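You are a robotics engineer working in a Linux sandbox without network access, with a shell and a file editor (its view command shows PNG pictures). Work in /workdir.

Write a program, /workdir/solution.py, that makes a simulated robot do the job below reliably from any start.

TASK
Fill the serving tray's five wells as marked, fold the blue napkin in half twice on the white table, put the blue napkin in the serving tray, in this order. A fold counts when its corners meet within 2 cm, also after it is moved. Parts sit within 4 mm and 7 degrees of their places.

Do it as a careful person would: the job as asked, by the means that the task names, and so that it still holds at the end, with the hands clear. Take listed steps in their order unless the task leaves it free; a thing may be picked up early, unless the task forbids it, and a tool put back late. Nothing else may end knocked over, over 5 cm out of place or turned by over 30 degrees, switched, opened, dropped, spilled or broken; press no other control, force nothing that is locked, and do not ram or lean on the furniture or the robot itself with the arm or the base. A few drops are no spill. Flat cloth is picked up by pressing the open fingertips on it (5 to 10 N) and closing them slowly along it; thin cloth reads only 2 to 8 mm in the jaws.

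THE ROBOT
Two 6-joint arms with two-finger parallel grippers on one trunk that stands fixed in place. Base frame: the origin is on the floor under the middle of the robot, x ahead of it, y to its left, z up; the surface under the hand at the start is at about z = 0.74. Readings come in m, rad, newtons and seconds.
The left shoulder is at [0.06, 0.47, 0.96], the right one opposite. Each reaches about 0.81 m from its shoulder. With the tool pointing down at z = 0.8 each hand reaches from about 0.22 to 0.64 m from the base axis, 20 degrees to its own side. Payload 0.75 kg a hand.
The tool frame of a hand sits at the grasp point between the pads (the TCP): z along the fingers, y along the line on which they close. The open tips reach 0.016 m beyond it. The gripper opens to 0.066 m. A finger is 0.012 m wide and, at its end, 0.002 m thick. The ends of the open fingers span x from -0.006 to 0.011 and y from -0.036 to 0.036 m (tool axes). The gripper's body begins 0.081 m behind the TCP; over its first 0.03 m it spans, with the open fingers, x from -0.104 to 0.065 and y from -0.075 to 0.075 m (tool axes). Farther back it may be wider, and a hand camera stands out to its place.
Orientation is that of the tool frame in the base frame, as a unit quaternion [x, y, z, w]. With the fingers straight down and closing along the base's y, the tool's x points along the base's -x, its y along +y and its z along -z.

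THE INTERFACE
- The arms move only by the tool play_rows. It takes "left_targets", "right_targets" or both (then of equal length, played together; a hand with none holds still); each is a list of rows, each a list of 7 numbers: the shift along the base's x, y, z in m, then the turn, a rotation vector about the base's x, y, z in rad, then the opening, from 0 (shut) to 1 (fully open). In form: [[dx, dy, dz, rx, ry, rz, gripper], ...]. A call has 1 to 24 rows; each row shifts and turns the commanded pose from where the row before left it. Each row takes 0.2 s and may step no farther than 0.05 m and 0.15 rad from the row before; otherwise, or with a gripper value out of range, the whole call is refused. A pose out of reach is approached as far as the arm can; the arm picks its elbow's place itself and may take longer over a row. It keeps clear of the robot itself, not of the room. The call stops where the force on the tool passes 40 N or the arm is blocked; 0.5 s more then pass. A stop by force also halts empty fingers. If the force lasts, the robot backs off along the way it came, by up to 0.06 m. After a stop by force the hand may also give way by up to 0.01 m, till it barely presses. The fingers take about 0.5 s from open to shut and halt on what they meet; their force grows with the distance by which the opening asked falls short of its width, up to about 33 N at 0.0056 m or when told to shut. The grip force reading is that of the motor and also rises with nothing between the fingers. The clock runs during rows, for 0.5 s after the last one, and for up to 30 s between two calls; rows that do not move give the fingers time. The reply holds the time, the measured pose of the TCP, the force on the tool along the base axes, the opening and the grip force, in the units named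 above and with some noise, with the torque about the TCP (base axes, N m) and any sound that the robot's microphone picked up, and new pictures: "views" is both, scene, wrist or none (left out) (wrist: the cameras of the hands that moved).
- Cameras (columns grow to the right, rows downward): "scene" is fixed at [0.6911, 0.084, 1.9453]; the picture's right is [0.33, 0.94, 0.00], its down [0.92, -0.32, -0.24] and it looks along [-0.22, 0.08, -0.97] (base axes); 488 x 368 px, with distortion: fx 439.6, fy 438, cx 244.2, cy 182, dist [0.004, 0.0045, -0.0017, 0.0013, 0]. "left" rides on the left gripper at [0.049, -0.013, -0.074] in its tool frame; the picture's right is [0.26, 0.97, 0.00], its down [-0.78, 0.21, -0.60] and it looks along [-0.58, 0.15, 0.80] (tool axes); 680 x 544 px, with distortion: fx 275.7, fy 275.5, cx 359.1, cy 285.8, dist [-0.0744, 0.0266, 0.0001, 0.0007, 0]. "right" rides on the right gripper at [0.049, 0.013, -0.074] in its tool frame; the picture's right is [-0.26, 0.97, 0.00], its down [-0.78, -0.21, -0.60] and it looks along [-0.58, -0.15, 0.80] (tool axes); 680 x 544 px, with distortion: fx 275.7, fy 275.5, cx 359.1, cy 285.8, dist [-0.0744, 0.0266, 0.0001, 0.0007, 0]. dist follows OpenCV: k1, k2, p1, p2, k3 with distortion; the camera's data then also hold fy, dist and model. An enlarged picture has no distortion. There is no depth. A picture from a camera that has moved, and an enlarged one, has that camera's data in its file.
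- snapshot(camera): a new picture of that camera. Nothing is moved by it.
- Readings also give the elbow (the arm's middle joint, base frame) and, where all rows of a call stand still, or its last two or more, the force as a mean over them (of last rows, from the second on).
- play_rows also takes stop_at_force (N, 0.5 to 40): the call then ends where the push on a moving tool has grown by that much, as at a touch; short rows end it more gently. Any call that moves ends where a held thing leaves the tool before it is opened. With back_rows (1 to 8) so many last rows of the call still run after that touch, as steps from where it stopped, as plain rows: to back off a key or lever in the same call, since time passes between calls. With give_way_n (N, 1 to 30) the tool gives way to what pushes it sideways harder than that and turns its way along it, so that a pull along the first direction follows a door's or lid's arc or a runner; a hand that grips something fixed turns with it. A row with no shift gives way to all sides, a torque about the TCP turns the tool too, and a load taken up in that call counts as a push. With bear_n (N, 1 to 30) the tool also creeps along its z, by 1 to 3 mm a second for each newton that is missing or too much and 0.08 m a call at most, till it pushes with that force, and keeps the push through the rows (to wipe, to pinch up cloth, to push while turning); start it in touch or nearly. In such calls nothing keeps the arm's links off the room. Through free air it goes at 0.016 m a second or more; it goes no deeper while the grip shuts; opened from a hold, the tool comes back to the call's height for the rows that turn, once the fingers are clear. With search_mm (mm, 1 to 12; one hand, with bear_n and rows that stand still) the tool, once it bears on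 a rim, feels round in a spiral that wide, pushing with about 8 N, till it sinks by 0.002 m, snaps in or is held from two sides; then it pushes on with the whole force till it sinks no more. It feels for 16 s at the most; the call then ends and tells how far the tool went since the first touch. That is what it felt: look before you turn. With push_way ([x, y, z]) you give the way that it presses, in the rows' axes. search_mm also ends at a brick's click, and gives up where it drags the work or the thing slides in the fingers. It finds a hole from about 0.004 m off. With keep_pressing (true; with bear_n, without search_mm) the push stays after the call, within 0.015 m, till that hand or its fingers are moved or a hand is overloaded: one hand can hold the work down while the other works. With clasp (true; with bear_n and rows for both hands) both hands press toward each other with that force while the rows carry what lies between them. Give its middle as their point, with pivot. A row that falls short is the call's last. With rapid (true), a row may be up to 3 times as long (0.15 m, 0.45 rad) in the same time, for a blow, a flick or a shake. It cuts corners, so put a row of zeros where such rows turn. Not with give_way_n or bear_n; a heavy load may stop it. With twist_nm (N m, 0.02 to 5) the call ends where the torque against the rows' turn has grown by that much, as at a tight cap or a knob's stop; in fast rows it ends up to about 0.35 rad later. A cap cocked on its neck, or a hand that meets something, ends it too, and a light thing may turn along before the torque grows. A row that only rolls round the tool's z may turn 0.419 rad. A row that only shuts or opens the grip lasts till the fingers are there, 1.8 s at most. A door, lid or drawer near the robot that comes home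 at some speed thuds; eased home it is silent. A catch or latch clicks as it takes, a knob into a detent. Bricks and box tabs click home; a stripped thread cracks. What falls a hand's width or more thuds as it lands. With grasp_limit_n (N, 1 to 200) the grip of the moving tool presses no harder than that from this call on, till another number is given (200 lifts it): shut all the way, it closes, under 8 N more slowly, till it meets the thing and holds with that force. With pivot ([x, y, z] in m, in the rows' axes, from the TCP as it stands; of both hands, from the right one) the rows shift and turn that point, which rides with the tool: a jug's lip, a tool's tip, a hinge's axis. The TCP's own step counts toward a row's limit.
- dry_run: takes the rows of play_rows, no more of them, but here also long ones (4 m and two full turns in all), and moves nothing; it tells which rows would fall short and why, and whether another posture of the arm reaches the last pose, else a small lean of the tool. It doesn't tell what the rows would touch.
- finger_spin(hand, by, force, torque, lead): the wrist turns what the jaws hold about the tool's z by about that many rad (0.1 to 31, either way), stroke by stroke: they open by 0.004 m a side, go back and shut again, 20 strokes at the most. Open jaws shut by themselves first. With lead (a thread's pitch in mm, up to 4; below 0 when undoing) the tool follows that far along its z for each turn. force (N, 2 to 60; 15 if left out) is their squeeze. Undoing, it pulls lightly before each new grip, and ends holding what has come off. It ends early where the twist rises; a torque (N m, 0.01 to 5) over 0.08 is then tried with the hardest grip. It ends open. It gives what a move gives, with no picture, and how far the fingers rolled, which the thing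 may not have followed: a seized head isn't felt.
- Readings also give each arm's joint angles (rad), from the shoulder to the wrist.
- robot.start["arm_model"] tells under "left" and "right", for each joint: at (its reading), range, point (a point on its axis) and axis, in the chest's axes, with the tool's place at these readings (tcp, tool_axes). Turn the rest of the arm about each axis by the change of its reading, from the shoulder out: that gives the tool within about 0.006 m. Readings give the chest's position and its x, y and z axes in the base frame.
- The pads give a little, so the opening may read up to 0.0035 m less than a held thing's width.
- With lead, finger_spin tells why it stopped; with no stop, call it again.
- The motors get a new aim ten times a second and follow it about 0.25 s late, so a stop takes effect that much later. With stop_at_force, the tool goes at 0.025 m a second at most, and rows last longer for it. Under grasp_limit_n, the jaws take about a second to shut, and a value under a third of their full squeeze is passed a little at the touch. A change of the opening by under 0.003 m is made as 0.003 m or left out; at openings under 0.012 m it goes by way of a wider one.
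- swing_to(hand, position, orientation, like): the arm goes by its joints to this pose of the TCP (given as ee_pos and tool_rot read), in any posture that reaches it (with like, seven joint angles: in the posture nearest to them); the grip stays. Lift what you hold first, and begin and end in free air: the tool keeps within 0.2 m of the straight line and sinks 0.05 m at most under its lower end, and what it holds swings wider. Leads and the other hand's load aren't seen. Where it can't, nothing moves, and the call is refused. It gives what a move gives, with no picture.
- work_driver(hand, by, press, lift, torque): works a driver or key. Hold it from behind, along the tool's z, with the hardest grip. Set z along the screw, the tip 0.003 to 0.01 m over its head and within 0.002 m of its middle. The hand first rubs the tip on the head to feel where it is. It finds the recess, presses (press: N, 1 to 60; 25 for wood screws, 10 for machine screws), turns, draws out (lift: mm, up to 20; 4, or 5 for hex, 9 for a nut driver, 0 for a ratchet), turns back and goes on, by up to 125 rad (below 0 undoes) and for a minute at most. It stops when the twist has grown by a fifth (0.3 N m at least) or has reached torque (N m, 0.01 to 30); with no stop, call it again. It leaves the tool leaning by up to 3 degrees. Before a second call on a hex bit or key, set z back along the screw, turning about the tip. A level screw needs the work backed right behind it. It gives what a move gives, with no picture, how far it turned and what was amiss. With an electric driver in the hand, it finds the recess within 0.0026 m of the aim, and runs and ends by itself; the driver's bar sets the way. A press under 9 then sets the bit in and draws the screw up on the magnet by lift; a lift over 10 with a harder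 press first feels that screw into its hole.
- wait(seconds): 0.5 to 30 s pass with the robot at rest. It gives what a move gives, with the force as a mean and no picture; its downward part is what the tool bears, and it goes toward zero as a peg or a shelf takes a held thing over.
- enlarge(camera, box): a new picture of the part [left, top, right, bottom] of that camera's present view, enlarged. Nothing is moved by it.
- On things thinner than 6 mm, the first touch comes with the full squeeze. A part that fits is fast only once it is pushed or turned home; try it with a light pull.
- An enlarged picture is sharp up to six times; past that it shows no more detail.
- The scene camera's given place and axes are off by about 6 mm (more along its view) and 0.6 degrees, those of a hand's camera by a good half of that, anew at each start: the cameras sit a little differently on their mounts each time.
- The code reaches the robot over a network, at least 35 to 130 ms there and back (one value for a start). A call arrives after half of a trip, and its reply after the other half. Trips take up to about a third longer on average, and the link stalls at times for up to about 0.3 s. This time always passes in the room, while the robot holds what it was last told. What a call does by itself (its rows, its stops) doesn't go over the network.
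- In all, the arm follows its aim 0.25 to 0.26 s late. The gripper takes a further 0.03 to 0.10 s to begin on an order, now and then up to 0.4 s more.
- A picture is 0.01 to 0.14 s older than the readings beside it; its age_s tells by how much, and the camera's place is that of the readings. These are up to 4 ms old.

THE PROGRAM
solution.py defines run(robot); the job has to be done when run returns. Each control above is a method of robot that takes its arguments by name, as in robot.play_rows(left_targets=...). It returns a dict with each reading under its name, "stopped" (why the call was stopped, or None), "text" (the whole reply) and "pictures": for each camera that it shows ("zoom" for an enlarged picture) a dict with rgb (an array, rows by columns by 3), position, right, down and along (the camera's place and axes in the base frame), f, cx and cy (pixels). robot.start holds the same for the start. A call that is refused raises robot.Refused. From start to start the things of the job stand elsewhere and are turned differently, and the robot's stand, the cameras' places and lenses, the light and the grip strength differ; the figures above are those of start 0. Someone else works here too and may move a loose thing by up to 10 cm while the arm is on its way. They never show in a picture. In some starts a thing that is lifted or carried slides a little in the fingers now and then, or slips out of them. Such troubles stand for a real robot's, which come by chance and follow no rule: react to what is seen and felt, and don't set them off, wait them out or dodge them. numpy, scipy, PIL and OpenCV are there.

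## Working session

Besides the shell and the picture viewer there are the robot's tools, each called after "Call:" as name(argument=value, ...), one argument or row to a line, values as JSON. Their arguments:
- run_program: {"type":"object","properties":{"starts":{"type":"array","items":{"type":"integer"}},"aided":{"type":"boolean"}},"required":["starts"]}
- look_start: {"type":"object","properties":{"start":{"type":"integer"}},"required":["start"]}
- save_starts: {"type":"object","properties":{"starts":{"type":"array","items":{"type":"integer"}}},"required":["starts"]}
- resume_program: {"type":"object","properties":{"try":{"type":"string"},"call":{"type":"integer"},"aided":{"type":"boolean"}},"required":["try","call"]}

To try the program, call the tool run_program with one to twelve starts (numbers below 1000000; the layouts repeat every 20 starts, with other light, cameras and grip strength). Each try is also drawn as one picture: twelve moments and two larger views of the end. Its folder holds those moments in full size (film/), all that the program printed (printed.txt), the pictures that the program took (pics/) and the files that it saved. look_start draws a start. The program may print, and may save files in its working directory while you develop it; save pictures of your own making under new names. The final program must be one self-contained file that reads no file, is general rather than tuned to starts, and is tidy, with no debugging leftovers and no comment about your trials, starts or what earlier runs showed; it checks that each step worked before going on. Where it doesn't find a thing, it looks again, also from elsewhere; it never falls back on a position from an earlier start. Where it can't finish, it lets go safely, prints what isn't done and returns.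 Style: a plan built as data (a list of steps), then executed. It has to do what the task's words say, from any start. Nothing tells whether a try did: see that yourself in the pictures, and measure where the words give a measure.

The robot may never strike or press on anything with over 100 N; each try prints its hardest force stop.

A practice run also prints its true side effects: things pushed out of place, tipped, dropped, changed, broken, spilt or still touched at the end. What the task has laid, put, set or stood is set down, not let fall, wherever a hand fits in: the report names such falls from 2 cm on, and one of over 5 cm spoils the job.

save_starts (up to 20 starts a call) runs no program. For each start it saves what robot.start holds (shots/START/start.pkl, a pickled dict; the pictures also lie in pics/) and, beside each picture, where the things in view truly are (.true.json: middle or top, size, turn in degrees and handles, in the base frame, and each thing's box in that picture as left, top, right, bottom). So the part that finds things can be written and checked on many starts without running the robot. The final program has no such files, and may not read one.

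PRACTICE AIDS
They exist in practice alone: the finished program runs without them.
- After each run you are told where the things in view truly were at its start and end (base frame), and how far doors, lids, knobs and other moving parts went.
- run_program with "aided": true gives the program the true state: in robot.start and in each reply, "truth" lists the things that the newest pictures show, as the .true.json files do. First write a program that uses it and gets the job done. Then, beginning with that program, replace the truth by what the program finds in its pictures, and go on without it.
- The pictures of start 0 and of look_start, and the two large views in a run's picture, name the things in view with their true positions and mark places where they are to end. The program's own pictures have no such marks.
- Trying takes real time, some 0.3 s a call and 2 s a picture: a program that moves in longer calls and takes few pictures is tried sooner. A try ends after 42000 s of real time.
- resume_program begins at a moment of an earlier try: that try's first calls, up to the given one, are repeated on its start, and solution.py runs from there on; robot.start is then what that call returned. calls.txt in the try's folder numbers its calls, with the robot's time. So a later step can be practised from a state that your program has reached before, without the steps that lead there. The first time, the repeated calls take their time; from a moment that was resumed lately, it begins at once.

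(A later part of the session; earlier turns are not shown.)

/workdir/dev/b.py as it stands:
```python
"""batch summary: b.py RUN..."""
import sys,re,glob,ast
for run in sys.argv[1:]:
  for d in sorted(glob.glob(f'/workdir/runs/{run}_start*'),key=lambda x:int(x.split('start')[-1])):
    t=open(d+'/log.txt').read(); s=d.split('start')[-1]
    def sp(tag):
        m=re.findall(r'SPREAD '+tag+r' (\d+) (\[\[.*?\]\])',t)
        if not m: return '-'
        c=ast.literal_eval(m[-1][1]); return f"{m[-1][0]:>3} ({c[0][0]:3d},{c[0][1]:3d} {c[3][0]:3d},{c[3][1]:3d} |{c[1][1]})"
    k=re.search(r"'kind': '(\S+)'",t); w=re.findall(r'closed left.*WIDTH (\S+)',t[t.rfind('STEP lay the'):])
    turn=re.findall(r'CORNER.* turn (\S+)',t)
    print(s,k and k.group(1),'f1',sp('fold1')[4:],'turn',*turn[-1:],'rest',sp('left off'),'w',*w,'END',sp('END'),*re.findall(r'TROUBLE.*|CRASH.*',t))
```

Call:
run_program(
  starts=[252,255,256,257,258,259,260,261,262,263,265,266],
  aided=true,
)

```text
start 252: the program ran to its end; ended at 354 s after 194 calls; force stops 0; side effects: none; picture: runs/068_start252/film.png
truly, at the start (base frame, m): serving tray middle [0.477, 0.351, 0.756], turned -92.0 degrees; juice glass middle [0.464, 0.266, 0.786], turned -92.0 degrees; green dip pot middle [0.37, 0.315, 0.769], turned -92.0 degrees; yellow butter pot middle [0.374, 0.415, 0.767], turned -92.0 degrees; white salt shaker middle [0.47, 0.446, 0.773], turned -92.0 degrees; black pepper shaker middle [0.467, 0.361, 0.773], turned -92.0 degrees; blue napkin middle [0.453, -0.127, 0.74], its own corners [[0.232, 0.016, 0.741], [0.311, -0.338, 0.741], [0.664, -0.266, 0.741], [0.585, 0.088, 0.741]], 100% lying open; white table top [0.52, 0.08, 0.74], turned -90.0 degrees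; serving tray top [0.435, 0.353, 0.746], turned -92.0 degrees
truly, at the end (base frame, m): serving tray middle [0.477, 0.351, 0.756], turned -92.0 degrees; juice glass middle [0.609, 0.458, 0.798], turned -68.0 degrees; green dip pot middle [0.607, 0.39, 0.781], turned -92.0 degrees; yellow butter pot middle [0.605, 0.326, 0.779], turned -92.0 degrees; white salt shaker middle [0.603, 0.272, 0.785], turned -104.0 degrees; black pepper shaker middle [0.599, 0.226, 0.785], turned -115.0 degrees; blue napkin middle [0.433, 0.347, 0.749], its own corners [[0.518, 0.256, 0.747], [0.511, 0.253, 0.747], [0.511, 0.253, 0.747], [0.506, 0.256, 0.749]], 27% lying open; white table top [0.52, 0.08, 0.74], turned -90.0 degrees; serving tray top [0.436, 0.353, 0.746], turned -92.0 degrees; red screw cap middle [0.28, -0.478, 0.757], turned 0.0 degrees; yellow screw cap middle [0.28, -0.543, 0.757], turned 0.0 degrees; white dripper middle [0.355, -0.503, 0.76], turned 0.0 degrees; blue screw cap middle [0.28, -0.608, 0.757], turned 0.0 degrees; white dripper middle [0.355, -0.551, 0.76], turned 0.0 degrees; white dripper middle [0.355, -0.599, 0.76], turned 0.0 degrees; dripper stand middle [0.355, -0.575, 0.748], turned -90.0 degrees
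Trying again: the dip pot or the tray has moved.

start 255: the program ran to its end; ended at 301 s after 161 calls; force stops 0; side effects: none; picture: runs/068_start255/film.png
truly, at the start (base frame, m): serving tray middle [0.538, 0.354, 0.756], turned 87.0 degrees; juice glass middle [0.553, 0.438, 0.786], turned 87.0 degrees; green dip pot middle [0.645, 0.388, 0.769], turned 87.0 degrees; yellow butter pot middle [0.639, 0.288, 0.767], turned 87.0 degrees; white salt shaker middle [0.543, 0.258, 0.773], turned 87.0 degrees; black pepper shaker middle [0.547, 0.343, 0.773], turned 87.0 degrees; blue napkin middle [0.495, -0.02, 0.74], its own corners [[0.311, 0.169, 0.741], [0.309, -0.194, 0.741], [0.67, -0.203, 0.741], [0.672, 0.161, 0.741]], 100% lying open; white table top [0.57, 0.13, 0.74], turned -90.0 degrees; serving tray top [0.579, 0.351, 0.746], turned 87.0 degrees
truly, at the end (base frame, m): serving tray middle [0.538, 0.354, 0.756], turned 87.0 degrees; juice glass middle [0.403, 0.249, 0.798], turned 56.0 degrees; green dip pot middle [0.409, 0.317, 0.781], turned 62.0 degrees; yellow butter pot middle [0.412, 0.38, 0.779], turned 112.0 degrees; white salt shaker middle [0.414, 0.433, 0.785], turned 112.0 degrees; black pepper shaker middle [0.416, 0.48, 0.785], turned 112.0 degrees; blue napkin middle [0.584, 0.343, 0.749], its own corners [[0.674, 0.261, 0.748], [0.67, 0.255, 0.747], [0.668, 0.253, 0.747], [0.664, 0.261, 0.748]], 27% lying open; white table top [0.57, 0.13, 0.74], turned -90.0 degrees; serving tray top [0.58, 0.351, 0.746], turned 87.0 degrees; yellow screw cap middle [0.33, -0.493, 0.757], turned 0.0 degrees; red screw cap middle [0.33, -0.428, 0.757], turned 0.0 degrees; blue screw cap middle [0.33, -0.558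, 0.757], turned 0.0 degrees; white dripper middle [0.405, -0.501, 0.76], turned 0.0 degrees; green screw cap middle [0.33, -0.623, 0.757], turned 0.0 degrees; white dripper middle [0.405, -0.549, 0.76], turned 0.0 degrees; dripper stand middle [0.405, -0.525, 0.748], turned -90.0 degrees
Trying again: an arm was stopped on its way (stopped in row 5 (left hand): the held thing left the tool; the commanded pose is now the measured one).

start 256: the program ran to its end; ended at 367 s after 203 calls; force stops 0; side effects: none; picture: runs/068_start256/film.png
truly, at the start (base frame, m): serving tray middle [0.528, 0.376, 0.756], turned -81.0 degrees; juice glass middle [0.53, 0.291, 0.786], turned -81.0 degrees; green dip pot middle [0.43, 0.321, 0.769], turned -81.0 degrees; yellow butter pot middle [0.415, 0.42, 0.767], turned -81.0 degrees; white salt shaker middle [0.504, 0.469, 0.773], turned -81.0 degrees; black pepper shaker middle [0.516, 0.385, 0.773], turned -81.0 degrees; blue napkin middle [0.451, -0.076, 0.74], its own corners [[0.287, 0.13, 0.741], [0.25, -0.231, 0.741], [0.607, -0.275, 0.741], [0.644, 0.086, 0.741]], 100% lying open; white table top [0.52, 0.13, 0.74], turned -90.0 degrees; serving tray top [0.487, 0.37, 0.746], turned -81.0 degrees
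truly, at the end (base frame, m): serving tray middle [0.528, 0.377, 0.756], turned -82.0 degrees; juice glass middle [0.639, 0.507, 0.798], turned -58.0 degrees; green dip pot middle [0.647, 0.437, 0.781], turned -68.0 degrees; yellow butter pot middle [0.658, 0.376, 0.779], turned 52.0 degrees; white salt shaker middle [0.666, 0.324, 0.785], turned -127.0 degrees; black pepper shaker middle [0.672, 0.275, 0.785], turned -105.0 degrees; blue napkin middle [0.487, 0.364, 0.749], its own corners [[0.591, 0.299, 0.748], [0.59, 0.299, 0.747], [0.59, 0.298, 0.748], [0.582, 0.295, 0.749]], 26% lying open; white table top [0.52, 0.13, 0.74], turned -90.0 degrees; serving tray top [0.487, 0.37, 0.746], turned -82.0 degrees; yellow screw cap middle [0.28, -0.493, 0.757], turned 0.0 degrees; blue screw cap middle [0.28, -0.558, 0.757], turned 0.0 degrees; red screw cap middle [0.28, -0.428, 0.757], turned 0.0 degrees; white dripper middle [0.355, -0.501, 0.76], turned 0.0 degrees; white dripper middle [0.355, -0.549, 0.76], turned 0.0 degrees; green screw cap middle [0.28, -0.623, 0.757], turned 0.0 degrees; white dripper middle [0.355, -0.453, 0.76], turned 0.0 degrees
Trying again: the pepper shaker is caught on the rim.

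start 257: the program ran to its end; ended at 371 s after 202 calls; force stops 0; side effects: none; picture: runs/068_start257/film.png
truly, at the start (base frame, m): serving tray middle [0.561, 0.351, 0.756], turned 78.0 degrees; juice glass middle [0.588, 0.432, 0.786], turned 78.0 degrees; green dip pot middle [0.672, 0.369, 0.769], turned 78.0 degrees; yellow butter pot middle [0.652, 0.271, 0.767], turned 78.0 degrees; white salt shaker middle [0.552, 0.256, 0.773], turned 78.0 degrees; black pepper shaker middle [0.569, 0.339, 0.773], turned 78.0 degrees; blue napkin middle [0.495, -0.02, 0.74], its own corners [[0.311, 0.169, 0.741], [0.309, -0.194, 0.741], [0.67, -0.203, 0.741], [0.672, 0.161, 0.741]], 100% lying open; white table top [0.57, 0.13, 0.74], turned -90.0 degrees; serving tray top [0.602, 0.343, 0.746], turned 78.0 degrees; red screw cap middle [0.33, -0.428, 0.757], turned 0.0 degrees
truly, at the end (base frame, m): serving tray middle [0.564, 0.35, 0.756], turned 78.0 degrees; juice glass middle [0.416, 0.265, 0.798], turned 55.0 degrees; green dip pot middle [0.43, 0.335, 0.781], turned 22.0 degrees; yellow butter pot middle [0.442, 0.395, 0.779], turned 93.0 degrees; white salt shaker middle [0.452, 0.447, 0.785], turned 103.0 degrees; black pepper shaker middle [0.462, 0.493, 0.785], turned 103.0 degrees; blue napkin middle [0.599, 0.336, 0.75], its own corners [[0.673, 0.236, 0.748], [0.669, 0.236, 0.747], [0.667, 0.235, 0.747], [0.662, 0.237, 0.749]], 26% lying open; white table top [0.57, 0.13, 0.74], turned -90.0 degrees; serving tray top [0.605, 0.342, 0.746], turned 78.0 degrees; yellow screw cap middle [0.33, -0.493, 0.757], turned 0.0 degrees; red screw cap middle [0.33, -0.428, 0.757], turned 0.0 degrees; blue screw cap middle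 [0.33, -0.558, 0.757], turned 0.0 degrees; green screw cap middle [0.33, -0.623, 0.757], turned 0.0 degrees; white dripper middle [0.405, -0.501, 0.76], turned 0.0 degrees; white dripper middle [0.405, -0.453, 0.76], turned 0.0 degrees; white dripper middle [0.405, -0.549, 0.76], turned 0.0 degrees
Trying again: the dip pot or the tray has moved.

start 258: the program ran to its end; ended at 305 s after 163 calls; force stops 0; side effects: none; picture: runs/068_start258/film.png
truly, at the start (base frame, m): serving tray middle [0.462, 0.382, 0.756], turned -13.0 degrees; juice glass middle [0.543, 0.354, 0.786], turned -13.0 degrees; green dip pot middle [0.478, 0.271, 0.769], turned -13.0 degrees; yellow butter pot middle [0.381, 0.293, 0.767], turned -13.0 degrees; white salt shaker middle [0.367, 0.393, 0.773], turned -13.0 degrees; black pepper shaker middle [0.45, 0.374, 0.773], turned -13.0 degrees; blue napkin middle [0.491, -0.081, 0.74], its own corners [[0.293, 0.093, 0.741], [0.32, -0.269, 0.741], [0.679, -0.249, 0.741], [0.652, 0.113, 0.741]], 100% lying open; white table top [0.57, 0.13, 0.74], turned -90.0 degrees; serving tray top [0.453, 0.342, 0.746], turned -13.0 degrees
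truly, at the end (base frame, m): serving tray middle [0.462, 0.382, 0.756], turned -13.0 degrees; juice glass middle [0.381, 0.53, 0.798], turned 11.0 degrees; green dip pot middle [0.447, 0.516, 0.781], turned 48.0 degrees; yellow butter pot middle [0.509, 0.503, 0.779], turned 12.0 degrees; white salt shaker middle [0.562, 0.491, 0.785], turned 1.0 degrees; black pepper shaker middle [0.607, 0.482, 0.785], turned 1.0 degrees; blue napkin middle [0.448, 0.338, 0.75], its own corners [[0.518, 0.232, 0.747], [0.509, 0.233, 0.747], [0.508, 0.232, 0.747], [0.504, 0.235, 0.748]], 26% lying open; white table top [0.57, 0.13, 0.74], turned -90.0 degrees; serving tray top [0.453, 0.342, 0.746], turned -13.0 degrees; yellow screw cap middle [0.33, -0.493, 0.757], turned 0.0 degrees; blue screw cap middle [0.33, -0.558, 0.757], turned 0.0 degrees; red screw cap middle [0.33, -0.428, 0.757], turned 0.0 degrees; green screw cap middle [0.33, -0.623, 0.757], turned 0.0 degrees; white dripper middle [0.405, -0.501, 0.76], turned 0.0 degrees; white dripper middle [0.405, -0.549, 0.76], turned 0.0 degrees; white dripper middle [0.405, -0.453, 0.76], turned 0.0 degrees

start 259: the program ran to its end; ended at 289 s after 157 calls; force stops 0; side effects: none; picture: runs/068_start259/film.png
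truly, at the start (base frame, m): serving tray middle [0.567, 0.369, 0.756], turned 71.0 degrees; juice glass middle [0.604, 0.446, 0.786], turned 71.0 degrees; green dip pot middle [0.679, 0.372, 0.769], turned 71.0 degrees; yellow butter pot middle [0.646, 0.278, 0.767], turned 71.0 degrees; white salt shaker middle [0.545, 0.276, 0.773], turned 71.0 degrees; black pepper shaker middle [0.573, 0.356, 0.773], turned 71.0 degrees; blue napkin middle [0.527, -0.059, 0.74], its own corners [[0.355, 0.141, 0.741], [0.331, -0.221, 0.741], [0.69, -0.252, 0.741], [0.714, 0.11, 0.741]], 100% lying open; white table top [0.57, 0.13, 0.74], turned -90.0 degrees; serving tray top [0.606, 0.356, 0.746], turned 71.0 degrees
truly, at the end (base frame, m): serving tray middle [0.567, 0.369, 0.756], turned 71.0 degrees; juice glass middle [0.409, 0.305, 0.798], turned 47.0 degrees; green dip pot middle [0.432, 0.37, 0.781], turned 28.0 degrees; yellow butter pot middle [0.453, 0.43, 0.779], turned 100.0 degrees; white salt shaker middle [0.469, 0.48, 0.785], turned 95.0 degrees; black pepper shaker middle [0.487, 0.525, 0.785], turned 97.0 degrees; blue napkin middle [0.603, 0.349, 0.749], its own corners [[0.663, 0.241, 0.748], [0.662, 0.241, 0.747], [0.66, 0.241, 0.747], [0.654, 0.243, 0.748]], 27% lying open; white table top [0.57, 0.13, 0.74], turned -90.0 degrees; serving tray top [0.606, 0.356, 0.746], turned 71.0 degrees; yellow screw cap middle [0.33, -0.493, 0.757], turned 0.0 degrees; blue screw cap middle [0.33, -0.558, 0.757], turned 0.0 degrees; red screw cap middle [0.33, -0.428, 0.757], turned 0.0 degrees; green screw cap middle [0.33, -0.623, 0.757], turned 0.0 degrees; white dripper middle [0.405, -0.501, 0.76], turned 0.0 degrees; white dripper middle [0.405, -0.549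, 0.76], turned 0.0 degrees; dripper stand middle [0.405, -0.525, 0.748], turned -90.0 degrees

start 260: the program ran to its end; ended at 356 s after 191 calls; force stops 0; side effects: none; picture: runs/068_start260/film.png
truly, at the start (base frame, m): serving tray middle [0.568, 0.34, 0.756], turned 86.0 degrees; juice glass middle [0.585, 0.424, 0.786], turned 86.0 degrees; green dip pot middle [0.676, 0.372, 0.769], turned 86.0 degrees; yellow butter pot middle [0.668, 0.272, 0.767], turned 86.0 degrees; white salt shaker middle [0.571, 0.245, 0.773], turned 86.0 degrees; black pepper shaker middle [0.578, 0.329, 0.773], turned 86.0 degrees; blue napkin middle [0.445, -0.02, 0.74], its own corners [[0.261, 0.169, 0.741], [0.259, -0.194, 0.741], [0.62, -0.203, 0.741], [0.622, 0.161, 0.741]], 100% lying open; white table top [0.52, 0.13, 0.74], turned -90.0 degrees; serving tray top [0.61, 0.337, 0.746], turned 86.0 degrees
truly, at the end (base frame, m): serving tray middle [0.567, 0.341, 0.756], turned 85.0 degrees; juice glass middle [0.432, 0.239, 0.798], turned 61.0 degrees; green dip pot middle [0.437, 0.308, 0.781], turned 118.0 degrees; yellow butter pot middle [0.441, 0.371, 0.779], turned 84.0 degrees; white salt shaker middle [0.444, 0.424, 0.785], turned 97.0 degrees; black pepper shaker middle [0.448, 0.471, 0.785], turned 74.0 degrees; blue napkin middle [0.61, 0.332, 0.75], its own corners [[0.697, 0.245, 0.749], [0.69, 0.238, 0.747], [0.688, 0.237, 0.747], [0.687, 0.246, 0.748]], 26% lying open; white table top [0.52, 0.13, 0.74], turned -90.0 degrees; serving tray top [0.609, 0.337, 0.746], turned 85.0 degrees; yellow screw cap middle [0.28, -0.493, 0.757], turned 0.0 degrees; red screw cap middle [0.28, -0.428, 0.757], turned 0.0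 degrees; blue screw cap middle [0.28, -0.558, 0.757], turned 0.0 degrees; white dripper middle [0.355, -0.501, 0.76], turned 0.0 degrees; white dripper middle [0.355, -0.453, 0.76], turned 0.0 degrees; white dripper middle [0.355, -0.549, 0.76], turned 0.0 degrees; dripper stand middle [0.355, -0.525, 0.748], turned -90.0 degrees
Trying again: the butter pot or the tray has moved.

start 261: the program ran to its end; ended at 443 s after 239 calls; force stops 0; side effects: none; picture: runs/068_start261/film.png
truly, at the start (base frame, m): serving tray middle [0.503, 0.396, 0.756], turned -98.0 degrees; juice glass middle [0.481, 0.313, 0.786], turned -98.0 degrees; green dip pot middle [0.393, 0.371, 0.769], turned -98.0 degrees; yellow butter pot middle [0.407, 0.47, 0.767], turned -98.0 degrees; white salt shaker middle [0.506, 0.492, 0.773], turned -98.0 degrees; black pepper shaker middle [0.494, 0.407, 0.773], turned -98.0 degrees; blue napkin middle [0.485, -0.081, 0.74], its own corners [[0.329, 0.131, 0.741], [0.28, -0.227, 0.741], [0.633, -0.286, 0.741], [0.685, 0.074, 0.741]], 100% lying open; white table top [0.52, 0.13, 0.74], turned -90.0 degrees; serving tray top [0.462, 0.402, 0.746], turned -98.0 degrees
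truly, at the end (base frame, m): serving tray middle [0.503, 0.396, 0.756], turned -98.0 degrees; juice glass middle [0.646, 0.489, 0.798], turned -99.0 degrees; green dip pot middle [0.636, 0.421, 0.781], turned -99.0 degrees; yellow butter pot middle [0.628, 0.358, 0.779], turned -110.0 degrees; white salt shaker middle [0.619, 0.307, 0.785], turned -108.0 degrees; black pepper shaker middle [0.614, 0.26, 0.785], turned -61.0 degrees; blue napkin middle [0.454, 0.395, 0.75], its own corners [[0.526, 0.297, 0.748], [0.524, 0.297, 0.747], [0.524, 0.295, 0.748], [0.517, 0.297, 0.749]], 26% lying open; white table top [0.52, 0.13, 0.74], turned -90.0 degrees; serving tray top [0.462, 0.402, 0.746], turned -98.0 degrees; yellow screw cap middle [0.28, -0.493, 0.757], turned 0.0 degrees; blue screw cap middle [0.28, -0.558, 0.757], turned 0.0 degrees; red screw cap middle [0.28, -0.428, 0.757], turned 0.0 degrees; white dripper middle [0.355, -0.501, 0.76], turned 0.0 degrees; white dripper middle [0.355, -0.453, 0.76], turned 0.0 degrees; white dripper middle [0.355, -0.549, 0.76], turned 0.0 degrees; green screw cap middle [0.28, -0.623, 0.757], turned 0.0 degrees
Trying again: the pepper shaker or the tray has moved.
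Trying again: the pepper shaker or the tray has moved.
Trying again: the juice glass or the tray has moved.

start 262: the program ran to its end; ended at 492 s after 278 calls; force stops 1, the hardest at 40 N; side effects: none; picture: runs/068_start262/film.png
truly, at the start (base frame, m): serving tray middle [0.565, 0.343, 0.756], turned -88.0 degrees; juice glass middle [0.557, 0.258, 0.786], turned -88.0 degrees; green dip pot middle [0.461, 0.3, 0.769], turned -88.0 degrees; yellow butter pot middle [0.458, 0.4, 0.767], turned -88.0 degrees; white salt shaker middle [0.552, 0.438, 0.773], turned -88.0 degrees; black pepper shaker middle [0.554, 0.353, 0.773], turned -88.0 degrees; blue napkin middle [0.442, -0.074, 0.74], its own corners [[0.27, 0.125, 0.741], [0.247, -0.237, 0.741], [0.606, -0.266, 0.741], [0.628, 0.096, 0.741]], 100% lying open; white table top [0.52, 0.13, 0.74], turned -90.0 degrees; serving tray top [0.523, 0.342, 0.746], turned -88.0 degrees
truly, at the end (base frame, m): serving tray middle [0.559, 0.343, 0.756], turned -88.0 degrees; juice glass middle [0.682, 0.461, 0.798], turned -79.0 degrees; green dip pot middle [0.684, 0.392, 0.781], turned -58.0 degrees; yellow butter pot middle [0.687, 0.329, 0.779], turned -156.0 degrees; white salt shaker middle [0.689, 0.275, 0.785], turned -99.0 degrees; black pepper shaker middle [0.69, 0.228, 0.785], turned -106.0 degrees; blue napkin middle [0.513, 0.334, 0.75], its own corners [[0.607, 0.253, 0.747], [0.603, 0.251, 0.747], [0.602, 0.251, 0.747], [0.595, 0.251, 0.749]], 26% lying open; white table top [0.52, 0.13, 0.74], turned -90.0 degrees; serving tray top [0.517, 0.341, 0.746], turned -88.0 degrees; yellow screw cap middle [0.28, -0.493, 0.757], turned 0.0 degrees; blue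 screw cap middle [0.28, -0.558, 0.757], turned 0.0 degrees; red screw cap middle [0.28, -0.428, 0.757], turned 0.0 degrees; white dripper middle [0.355, -0.501, 0.76], turned 0.0 degrees; green screw cap middle [0.28, -0.623, 0.757], turned 0.0 degrees; white dripper middle [0.355, -0.549, 0.76], turned 0.0 degrees; white dripper middle [0.355, -0.453, 0.76], turned 0.0 degrees
Trying again: the dip pot is caught on the rim.
Trying again: the dip pot or the tray has moved.
Trying again: the pepper shaker is caught on the rim.

start 263: the program ran to its end; ended at 512 s after 279 calls; force stops 0; side effects: none; picture: runs/068_start263/film.png
truly, at the start (base frame, m): serving tray middle [0.558, 0.372, 0.756], turned -77.0 degrees; juice glass middle [0.567, 0.287, 0.786], turned -77.0 degrees; green dip pot middle [0.464, 0.31, 0.769], turned -77.0 degrees; yellow butter pot middle [0.442, 0.408, 0.767], turned -77.0 degrees; white salt shaker middle [0.527, 0.463, 0.773], turned -77.0 degrees; black pepper shaker middle [0.546, 0.38, 0.773], turned -77.0 degrees; blue napkin middle [0.495, -0.02, 0.74], its own corners [[0.311, 0.169, 0.741], [0.309, -0.194, 0.741], [0.67, -0.203, 0.741], [0.672, 0.161, 0.741]], 100% lying open; white table top [0.57, 0.13, 0.74], turned -90.0 degrees; serving tray top [0.517, 0.363, 0.746], turned -77.0 degrees
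truly, at the end (base frame, m): serving tray middle [0.56, 0.372, 0.756], turned -78.0 degrees; juice glass middle [0.663, 0.509, 0.798], turned -51.0 degrees; green dip pot middle [0.677, 0.441, 0.781], turned -67.0 degrees; yellow butter pot middle [0.689, 0.38, 0.779], turned 123.0 degrees; white salt shaker middle [0.702, 0.327, 0.785], turned -42.0 degrees; black pepper shaker middle [0.71, 0.283, 0.785], turned -80.0 degrees; blue napkin middle [0.521, 0.36, 0.75], its own corners [[0.632, 0.304, 0.748], [0.63, 0.305, 0.747], [0.629, 0.303, 0.747], [0.623, 0.3, 0.748]], 26% lying open; white table top [0.57, 0.13, 0.74], turned -90.0 degrees; serving tray top [0.52, 0.363, 0.746], turned -78.0 degrees; yellow screw cap middle [0.33, -0.493, 0.757], turned 0.0 degrees; blue screw cap middle [0.33, -0.558, 0.757], turned 0.0 degrees; red screw cap middle [0.33, -0.428, 0.757], turned 0.0 degrees; green screw cap middle [0.33, -0.623, 0.757], turned 0.0 degrees; white dripper middle [0.405, -0.549, 0.76], turned 0.0 degrees; dripper stand middle [0.405, -0.525, 0.748], turned -90.0 degrees; white dripper middle [0.405, -0.597, 0.76], turned 0.0 degrees
Trying again: the butter pot or the tray has moved.
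Trying again: the dip pot or the tray has moved.
Trying again: the salt shaker is caught on the rim.
Trying again: an arm was stopped on its way (stopped in row 5 (left hand): the held thing left the tool; the commanded pose is now the measured one).
Trying again: an arm was stopped on its way (stopped in row 4 (left hand): the held thing left the tool; the commanded pose is now the measured one).

start 265: the program ran to its end; ended at 351 s after 187 calls; force stops 0; side effects: none; picture: runs/068_start265/film.png
truly, at the start (base frame, m): serving tray middle [0.476, 0.392, 0.756], turned 81.0 degrees; juice glass middle [0.499, 0.475, 0.786], turned 81.0 degrees; green dip pot middle [0.586, 0.416, 0.769], turned 81.0 degrees; yellow butter pot middle [0.57, 0.317, 0.767], turned 81.0 degrees; white salt shaker middle [0.471, 0.297, 0.773], turned 81.0 degrees; black pepper shaker middle [0.484, 0.381, 0.773], turned 81.0 degrees; blue napkin middle [0.479, -0.053, 0.74], its own corners [[0.296, 0.136, 0.741], [0.293, -0.227, 0.741], [0.653, -0.236, 0.741], [0.656, 0.127, 0.741]], 100% lying open; white table top [0.57, 0.13, 0.74], turned -90.0 degrees; serving tray top [0.517, 0.386, 0.746], turned 81.0 degrees
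truly, at the end (base frame, m): serving tray middle [0.476, 0.392, 0.756], turned 81.0 degrees; juice glass middle [0.333, 0.302, 0.798], turned 46.0 degrees; green dip pot middle [0.344, 0.369, 0.781], turned 9.0 degrees; yellow butter pot middle [0.352, 0.431, 0.779], turned 81.0 degrees; white salt shaker middle [0.359, 0.484, 0.785], turned 108.0 degrees; black pepper shaker middle [0.368, 0.53, 0.785], turned 106.0 degrees; blue napkin middle [0.517, 0.376, 0.75], its own corners [[0.595, 0.281, 0.749], [0.596, 0.282, 0.747], [0.596, 0.28, 0.748], [0.584, 0.283, 0.749]], 27% lying open; white table top [0.57, 0.13, 0.74], turned -90.0 degrees; serving tray top [0.517, 0.386, 0.746], turned 81.0 degrees; yellow screw cap middle [0.33, -0.493, 0.757], turned 0.0 degrees; red screw cap middle [0.33, -0.428, 0.757], turned 0.0 degrees; blue screw cap middle [0.33, -0.558, 0.757], turned 0.0 degrees; white dripper middle [0.405, -0.501, 0.76], turned 0.0 degrees; green screw cap middle [0.33, -0.623, 0.757], turned 0.0 degrees; white dripper middle [0.405, -0.549, 0.76], turned 0.0 degrees; dripper stand middle [0.405, -0.525, 0.748], turned -90.0 degrees
Trying again: the butter pot or the tray has moved.
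Trying again: the dip pot or the tray has moved.

start 266: the program ran to its end; ended at 400 s after 208 calls; force stops 0; side effects: none; picture: runs/068_start266/film.png
truly, at the start (base frame, m): serving tray middle [0.495, 0.377, 0.756], turned -93.0 degrees; juice glass middle [0.481, 0.293, 0.786], turned -93.0 degrees; green dip pot middle [0.388, 0.342, 0.769], turned -93.0 degrees; yellow butter pot middle [0.392, 0.442, 0.767], turned -93.0 degrees; white salt shaker middle [0.489, 0.472, 0.773], turned -93.0 degrees; black pepper shaker middle [0.485, 0.387, 0.773], turned -93.0 degrees; blue napkin middle [0.468, 0.057, 0.741], its own corners [[0.271, 0.231, 0.741], [0.298, -0.131, 0.741], [0.656, -0.11, 0.741], [0.628, 0.22, 0.777]], 100% lying open; white table top [0.52, 0.18, 0.74], turned -90.0 degrees; serving tray top [0.453, 0.379, 0.746], turned -93.0 degrees; red screw cap middle [0.28, -0.378, 0.757], turned 0.0 degrees
truly, at the end (base frame, m): serving tray middle [0.498, 0.376, 0.756], turned -93.0 degrees; juice glass middle [0.63, 0.481, 0.798], turned -57.0 degrees; green dip pot middle [0.628, 0.412, 0.781], turned -129.0 degrees; yellow butter pot middle [0.625, 0.35, 0.779], turned 44.0 degrees; white salt shaker middle [0.621, 0.298, 0.785], turned -106.0 degrees; black pepper shaker middle [0.62, 0.248, 0.785], turned -133.0 degrees; blue napkin middle [0.457, 0.369, 0.75], its own corners [[0.547, 0.284, 0.748], [0.544, 0.283, 0.747], [0.544, 0.282, 0.748], [0.537, 0.285, 0.749]], 27% lying open; white table top [0.52, 0.18, 0.74], turned -90.0 degrees; serving tray top [0.456, 0.378, 0.746], turned -93.0 degrees; blue screw cap middle [0.28, -0.508, 0.757], turned 0.0 degrees; yellow screw cap middle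 [0.28, -0.443, 0.757], turned 0.0 degrees; green screw cap middle [0.28, -0.573, 0.757], turned 0.0 degrees; white dripper middle [0.355, -0.499, 0.76], turned 0.0 degrees; red screw cap middle [0.28, -0.378, 0.757], turned 0.0 degrees; white dripper middle [0.355, -0.547, 0.76], turned 0.0 degrees; white dripper middle [0.355, -0.451, 0.76], turned 0.0 degrees
Trying again: the butter pot or the tray has moved.
Trying again: the pepper shaker or the tray has moved.
```

```bash
cd /workdir && python3 dev/b.py 068
```

```text
252 H+lx=0.007 f1 (  7,367  -8,364 |2) turn 2 rest  13 (  6, -4  -7, -7 |1) w 10.6 END  12 (  7,  3  -5,  3 |0)
255 H+lx=0.003 f1 (  3,368 -14,364 |2) turn 1 rest  12 (  7, -3  -4, -4 |2) w 10.9 END  10 (  5,  7  -5,  7 |1)
256 H+lx=0.007 f1 (  6,367  -8,364 |1) turn 1 rest  13 (  4, -8  -6,-11 |1) w 8.6 END  10 (  1,  0  -8, -3 |1)
257 H+lx=0.003 f1 (  2,367 -11,362 |2) turn 2 rest  16 (  5,-12  -5,-13 |2) w 10.5 END  11 (  5,  0  -6,  2 |1)
258 H+lx=0.003 f1 (  7,366 -10,364 |1) turn 4 rest  15 (  7,-10  -6,-12 |1) w 11.1 END  14 ( 10, -1  -5,  3 |1)
259 H+lx=0.003 f1 (  2,370 -11,365 |3) turn -2 rest  13 (  2,-10  -5,-10 |2) w 8.6 END   9 (  2,  0  -7,  2 |0)
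260 H+lx=0.007 f1 (  1,368 -13,363 |2) turn 0 rest  10 (  5, -7  -5, -7 |2) w 7.5 END  12 (  8,  8  -2,  9 |1)
261 H+lx=0.003 f1 (  3,370  -9,365 |3) turn 0 rest  13 (  3, -8  -5, -9 |3) w 10.6 END   9 (  2,  1  -7,  1 |1)
262 H+lx=0.003 f1 (  3,366 -10,362 |2) turn 10 rest  15 (  6, -9  -4,-13 |2) w 10.4 END  12 (  5,  2  -8,  0 |0)
263 H+lx=0.003 f1 (  5,365 -13,362 |2) turn 0 rest  14 (  5, -8  -5,-10 |2) w 9.1 END  10 (  3,  0  -7, -4 |1)
265 H+lx=0.003 f1 (  4,365 -10,362 |2) turn 12 rest  13 (  2, -6  -9, -9 |1) w 10.7 END  13 ( -1,  0 -12,  2 |1)
266 H+lx=0.003 f1 (  1,368 -11,361 |2) turn 3 rest  10 (  4, -3  -7, -4 |2) w 10.9 END  10 (  3,  2  -7,  2 |1)
```

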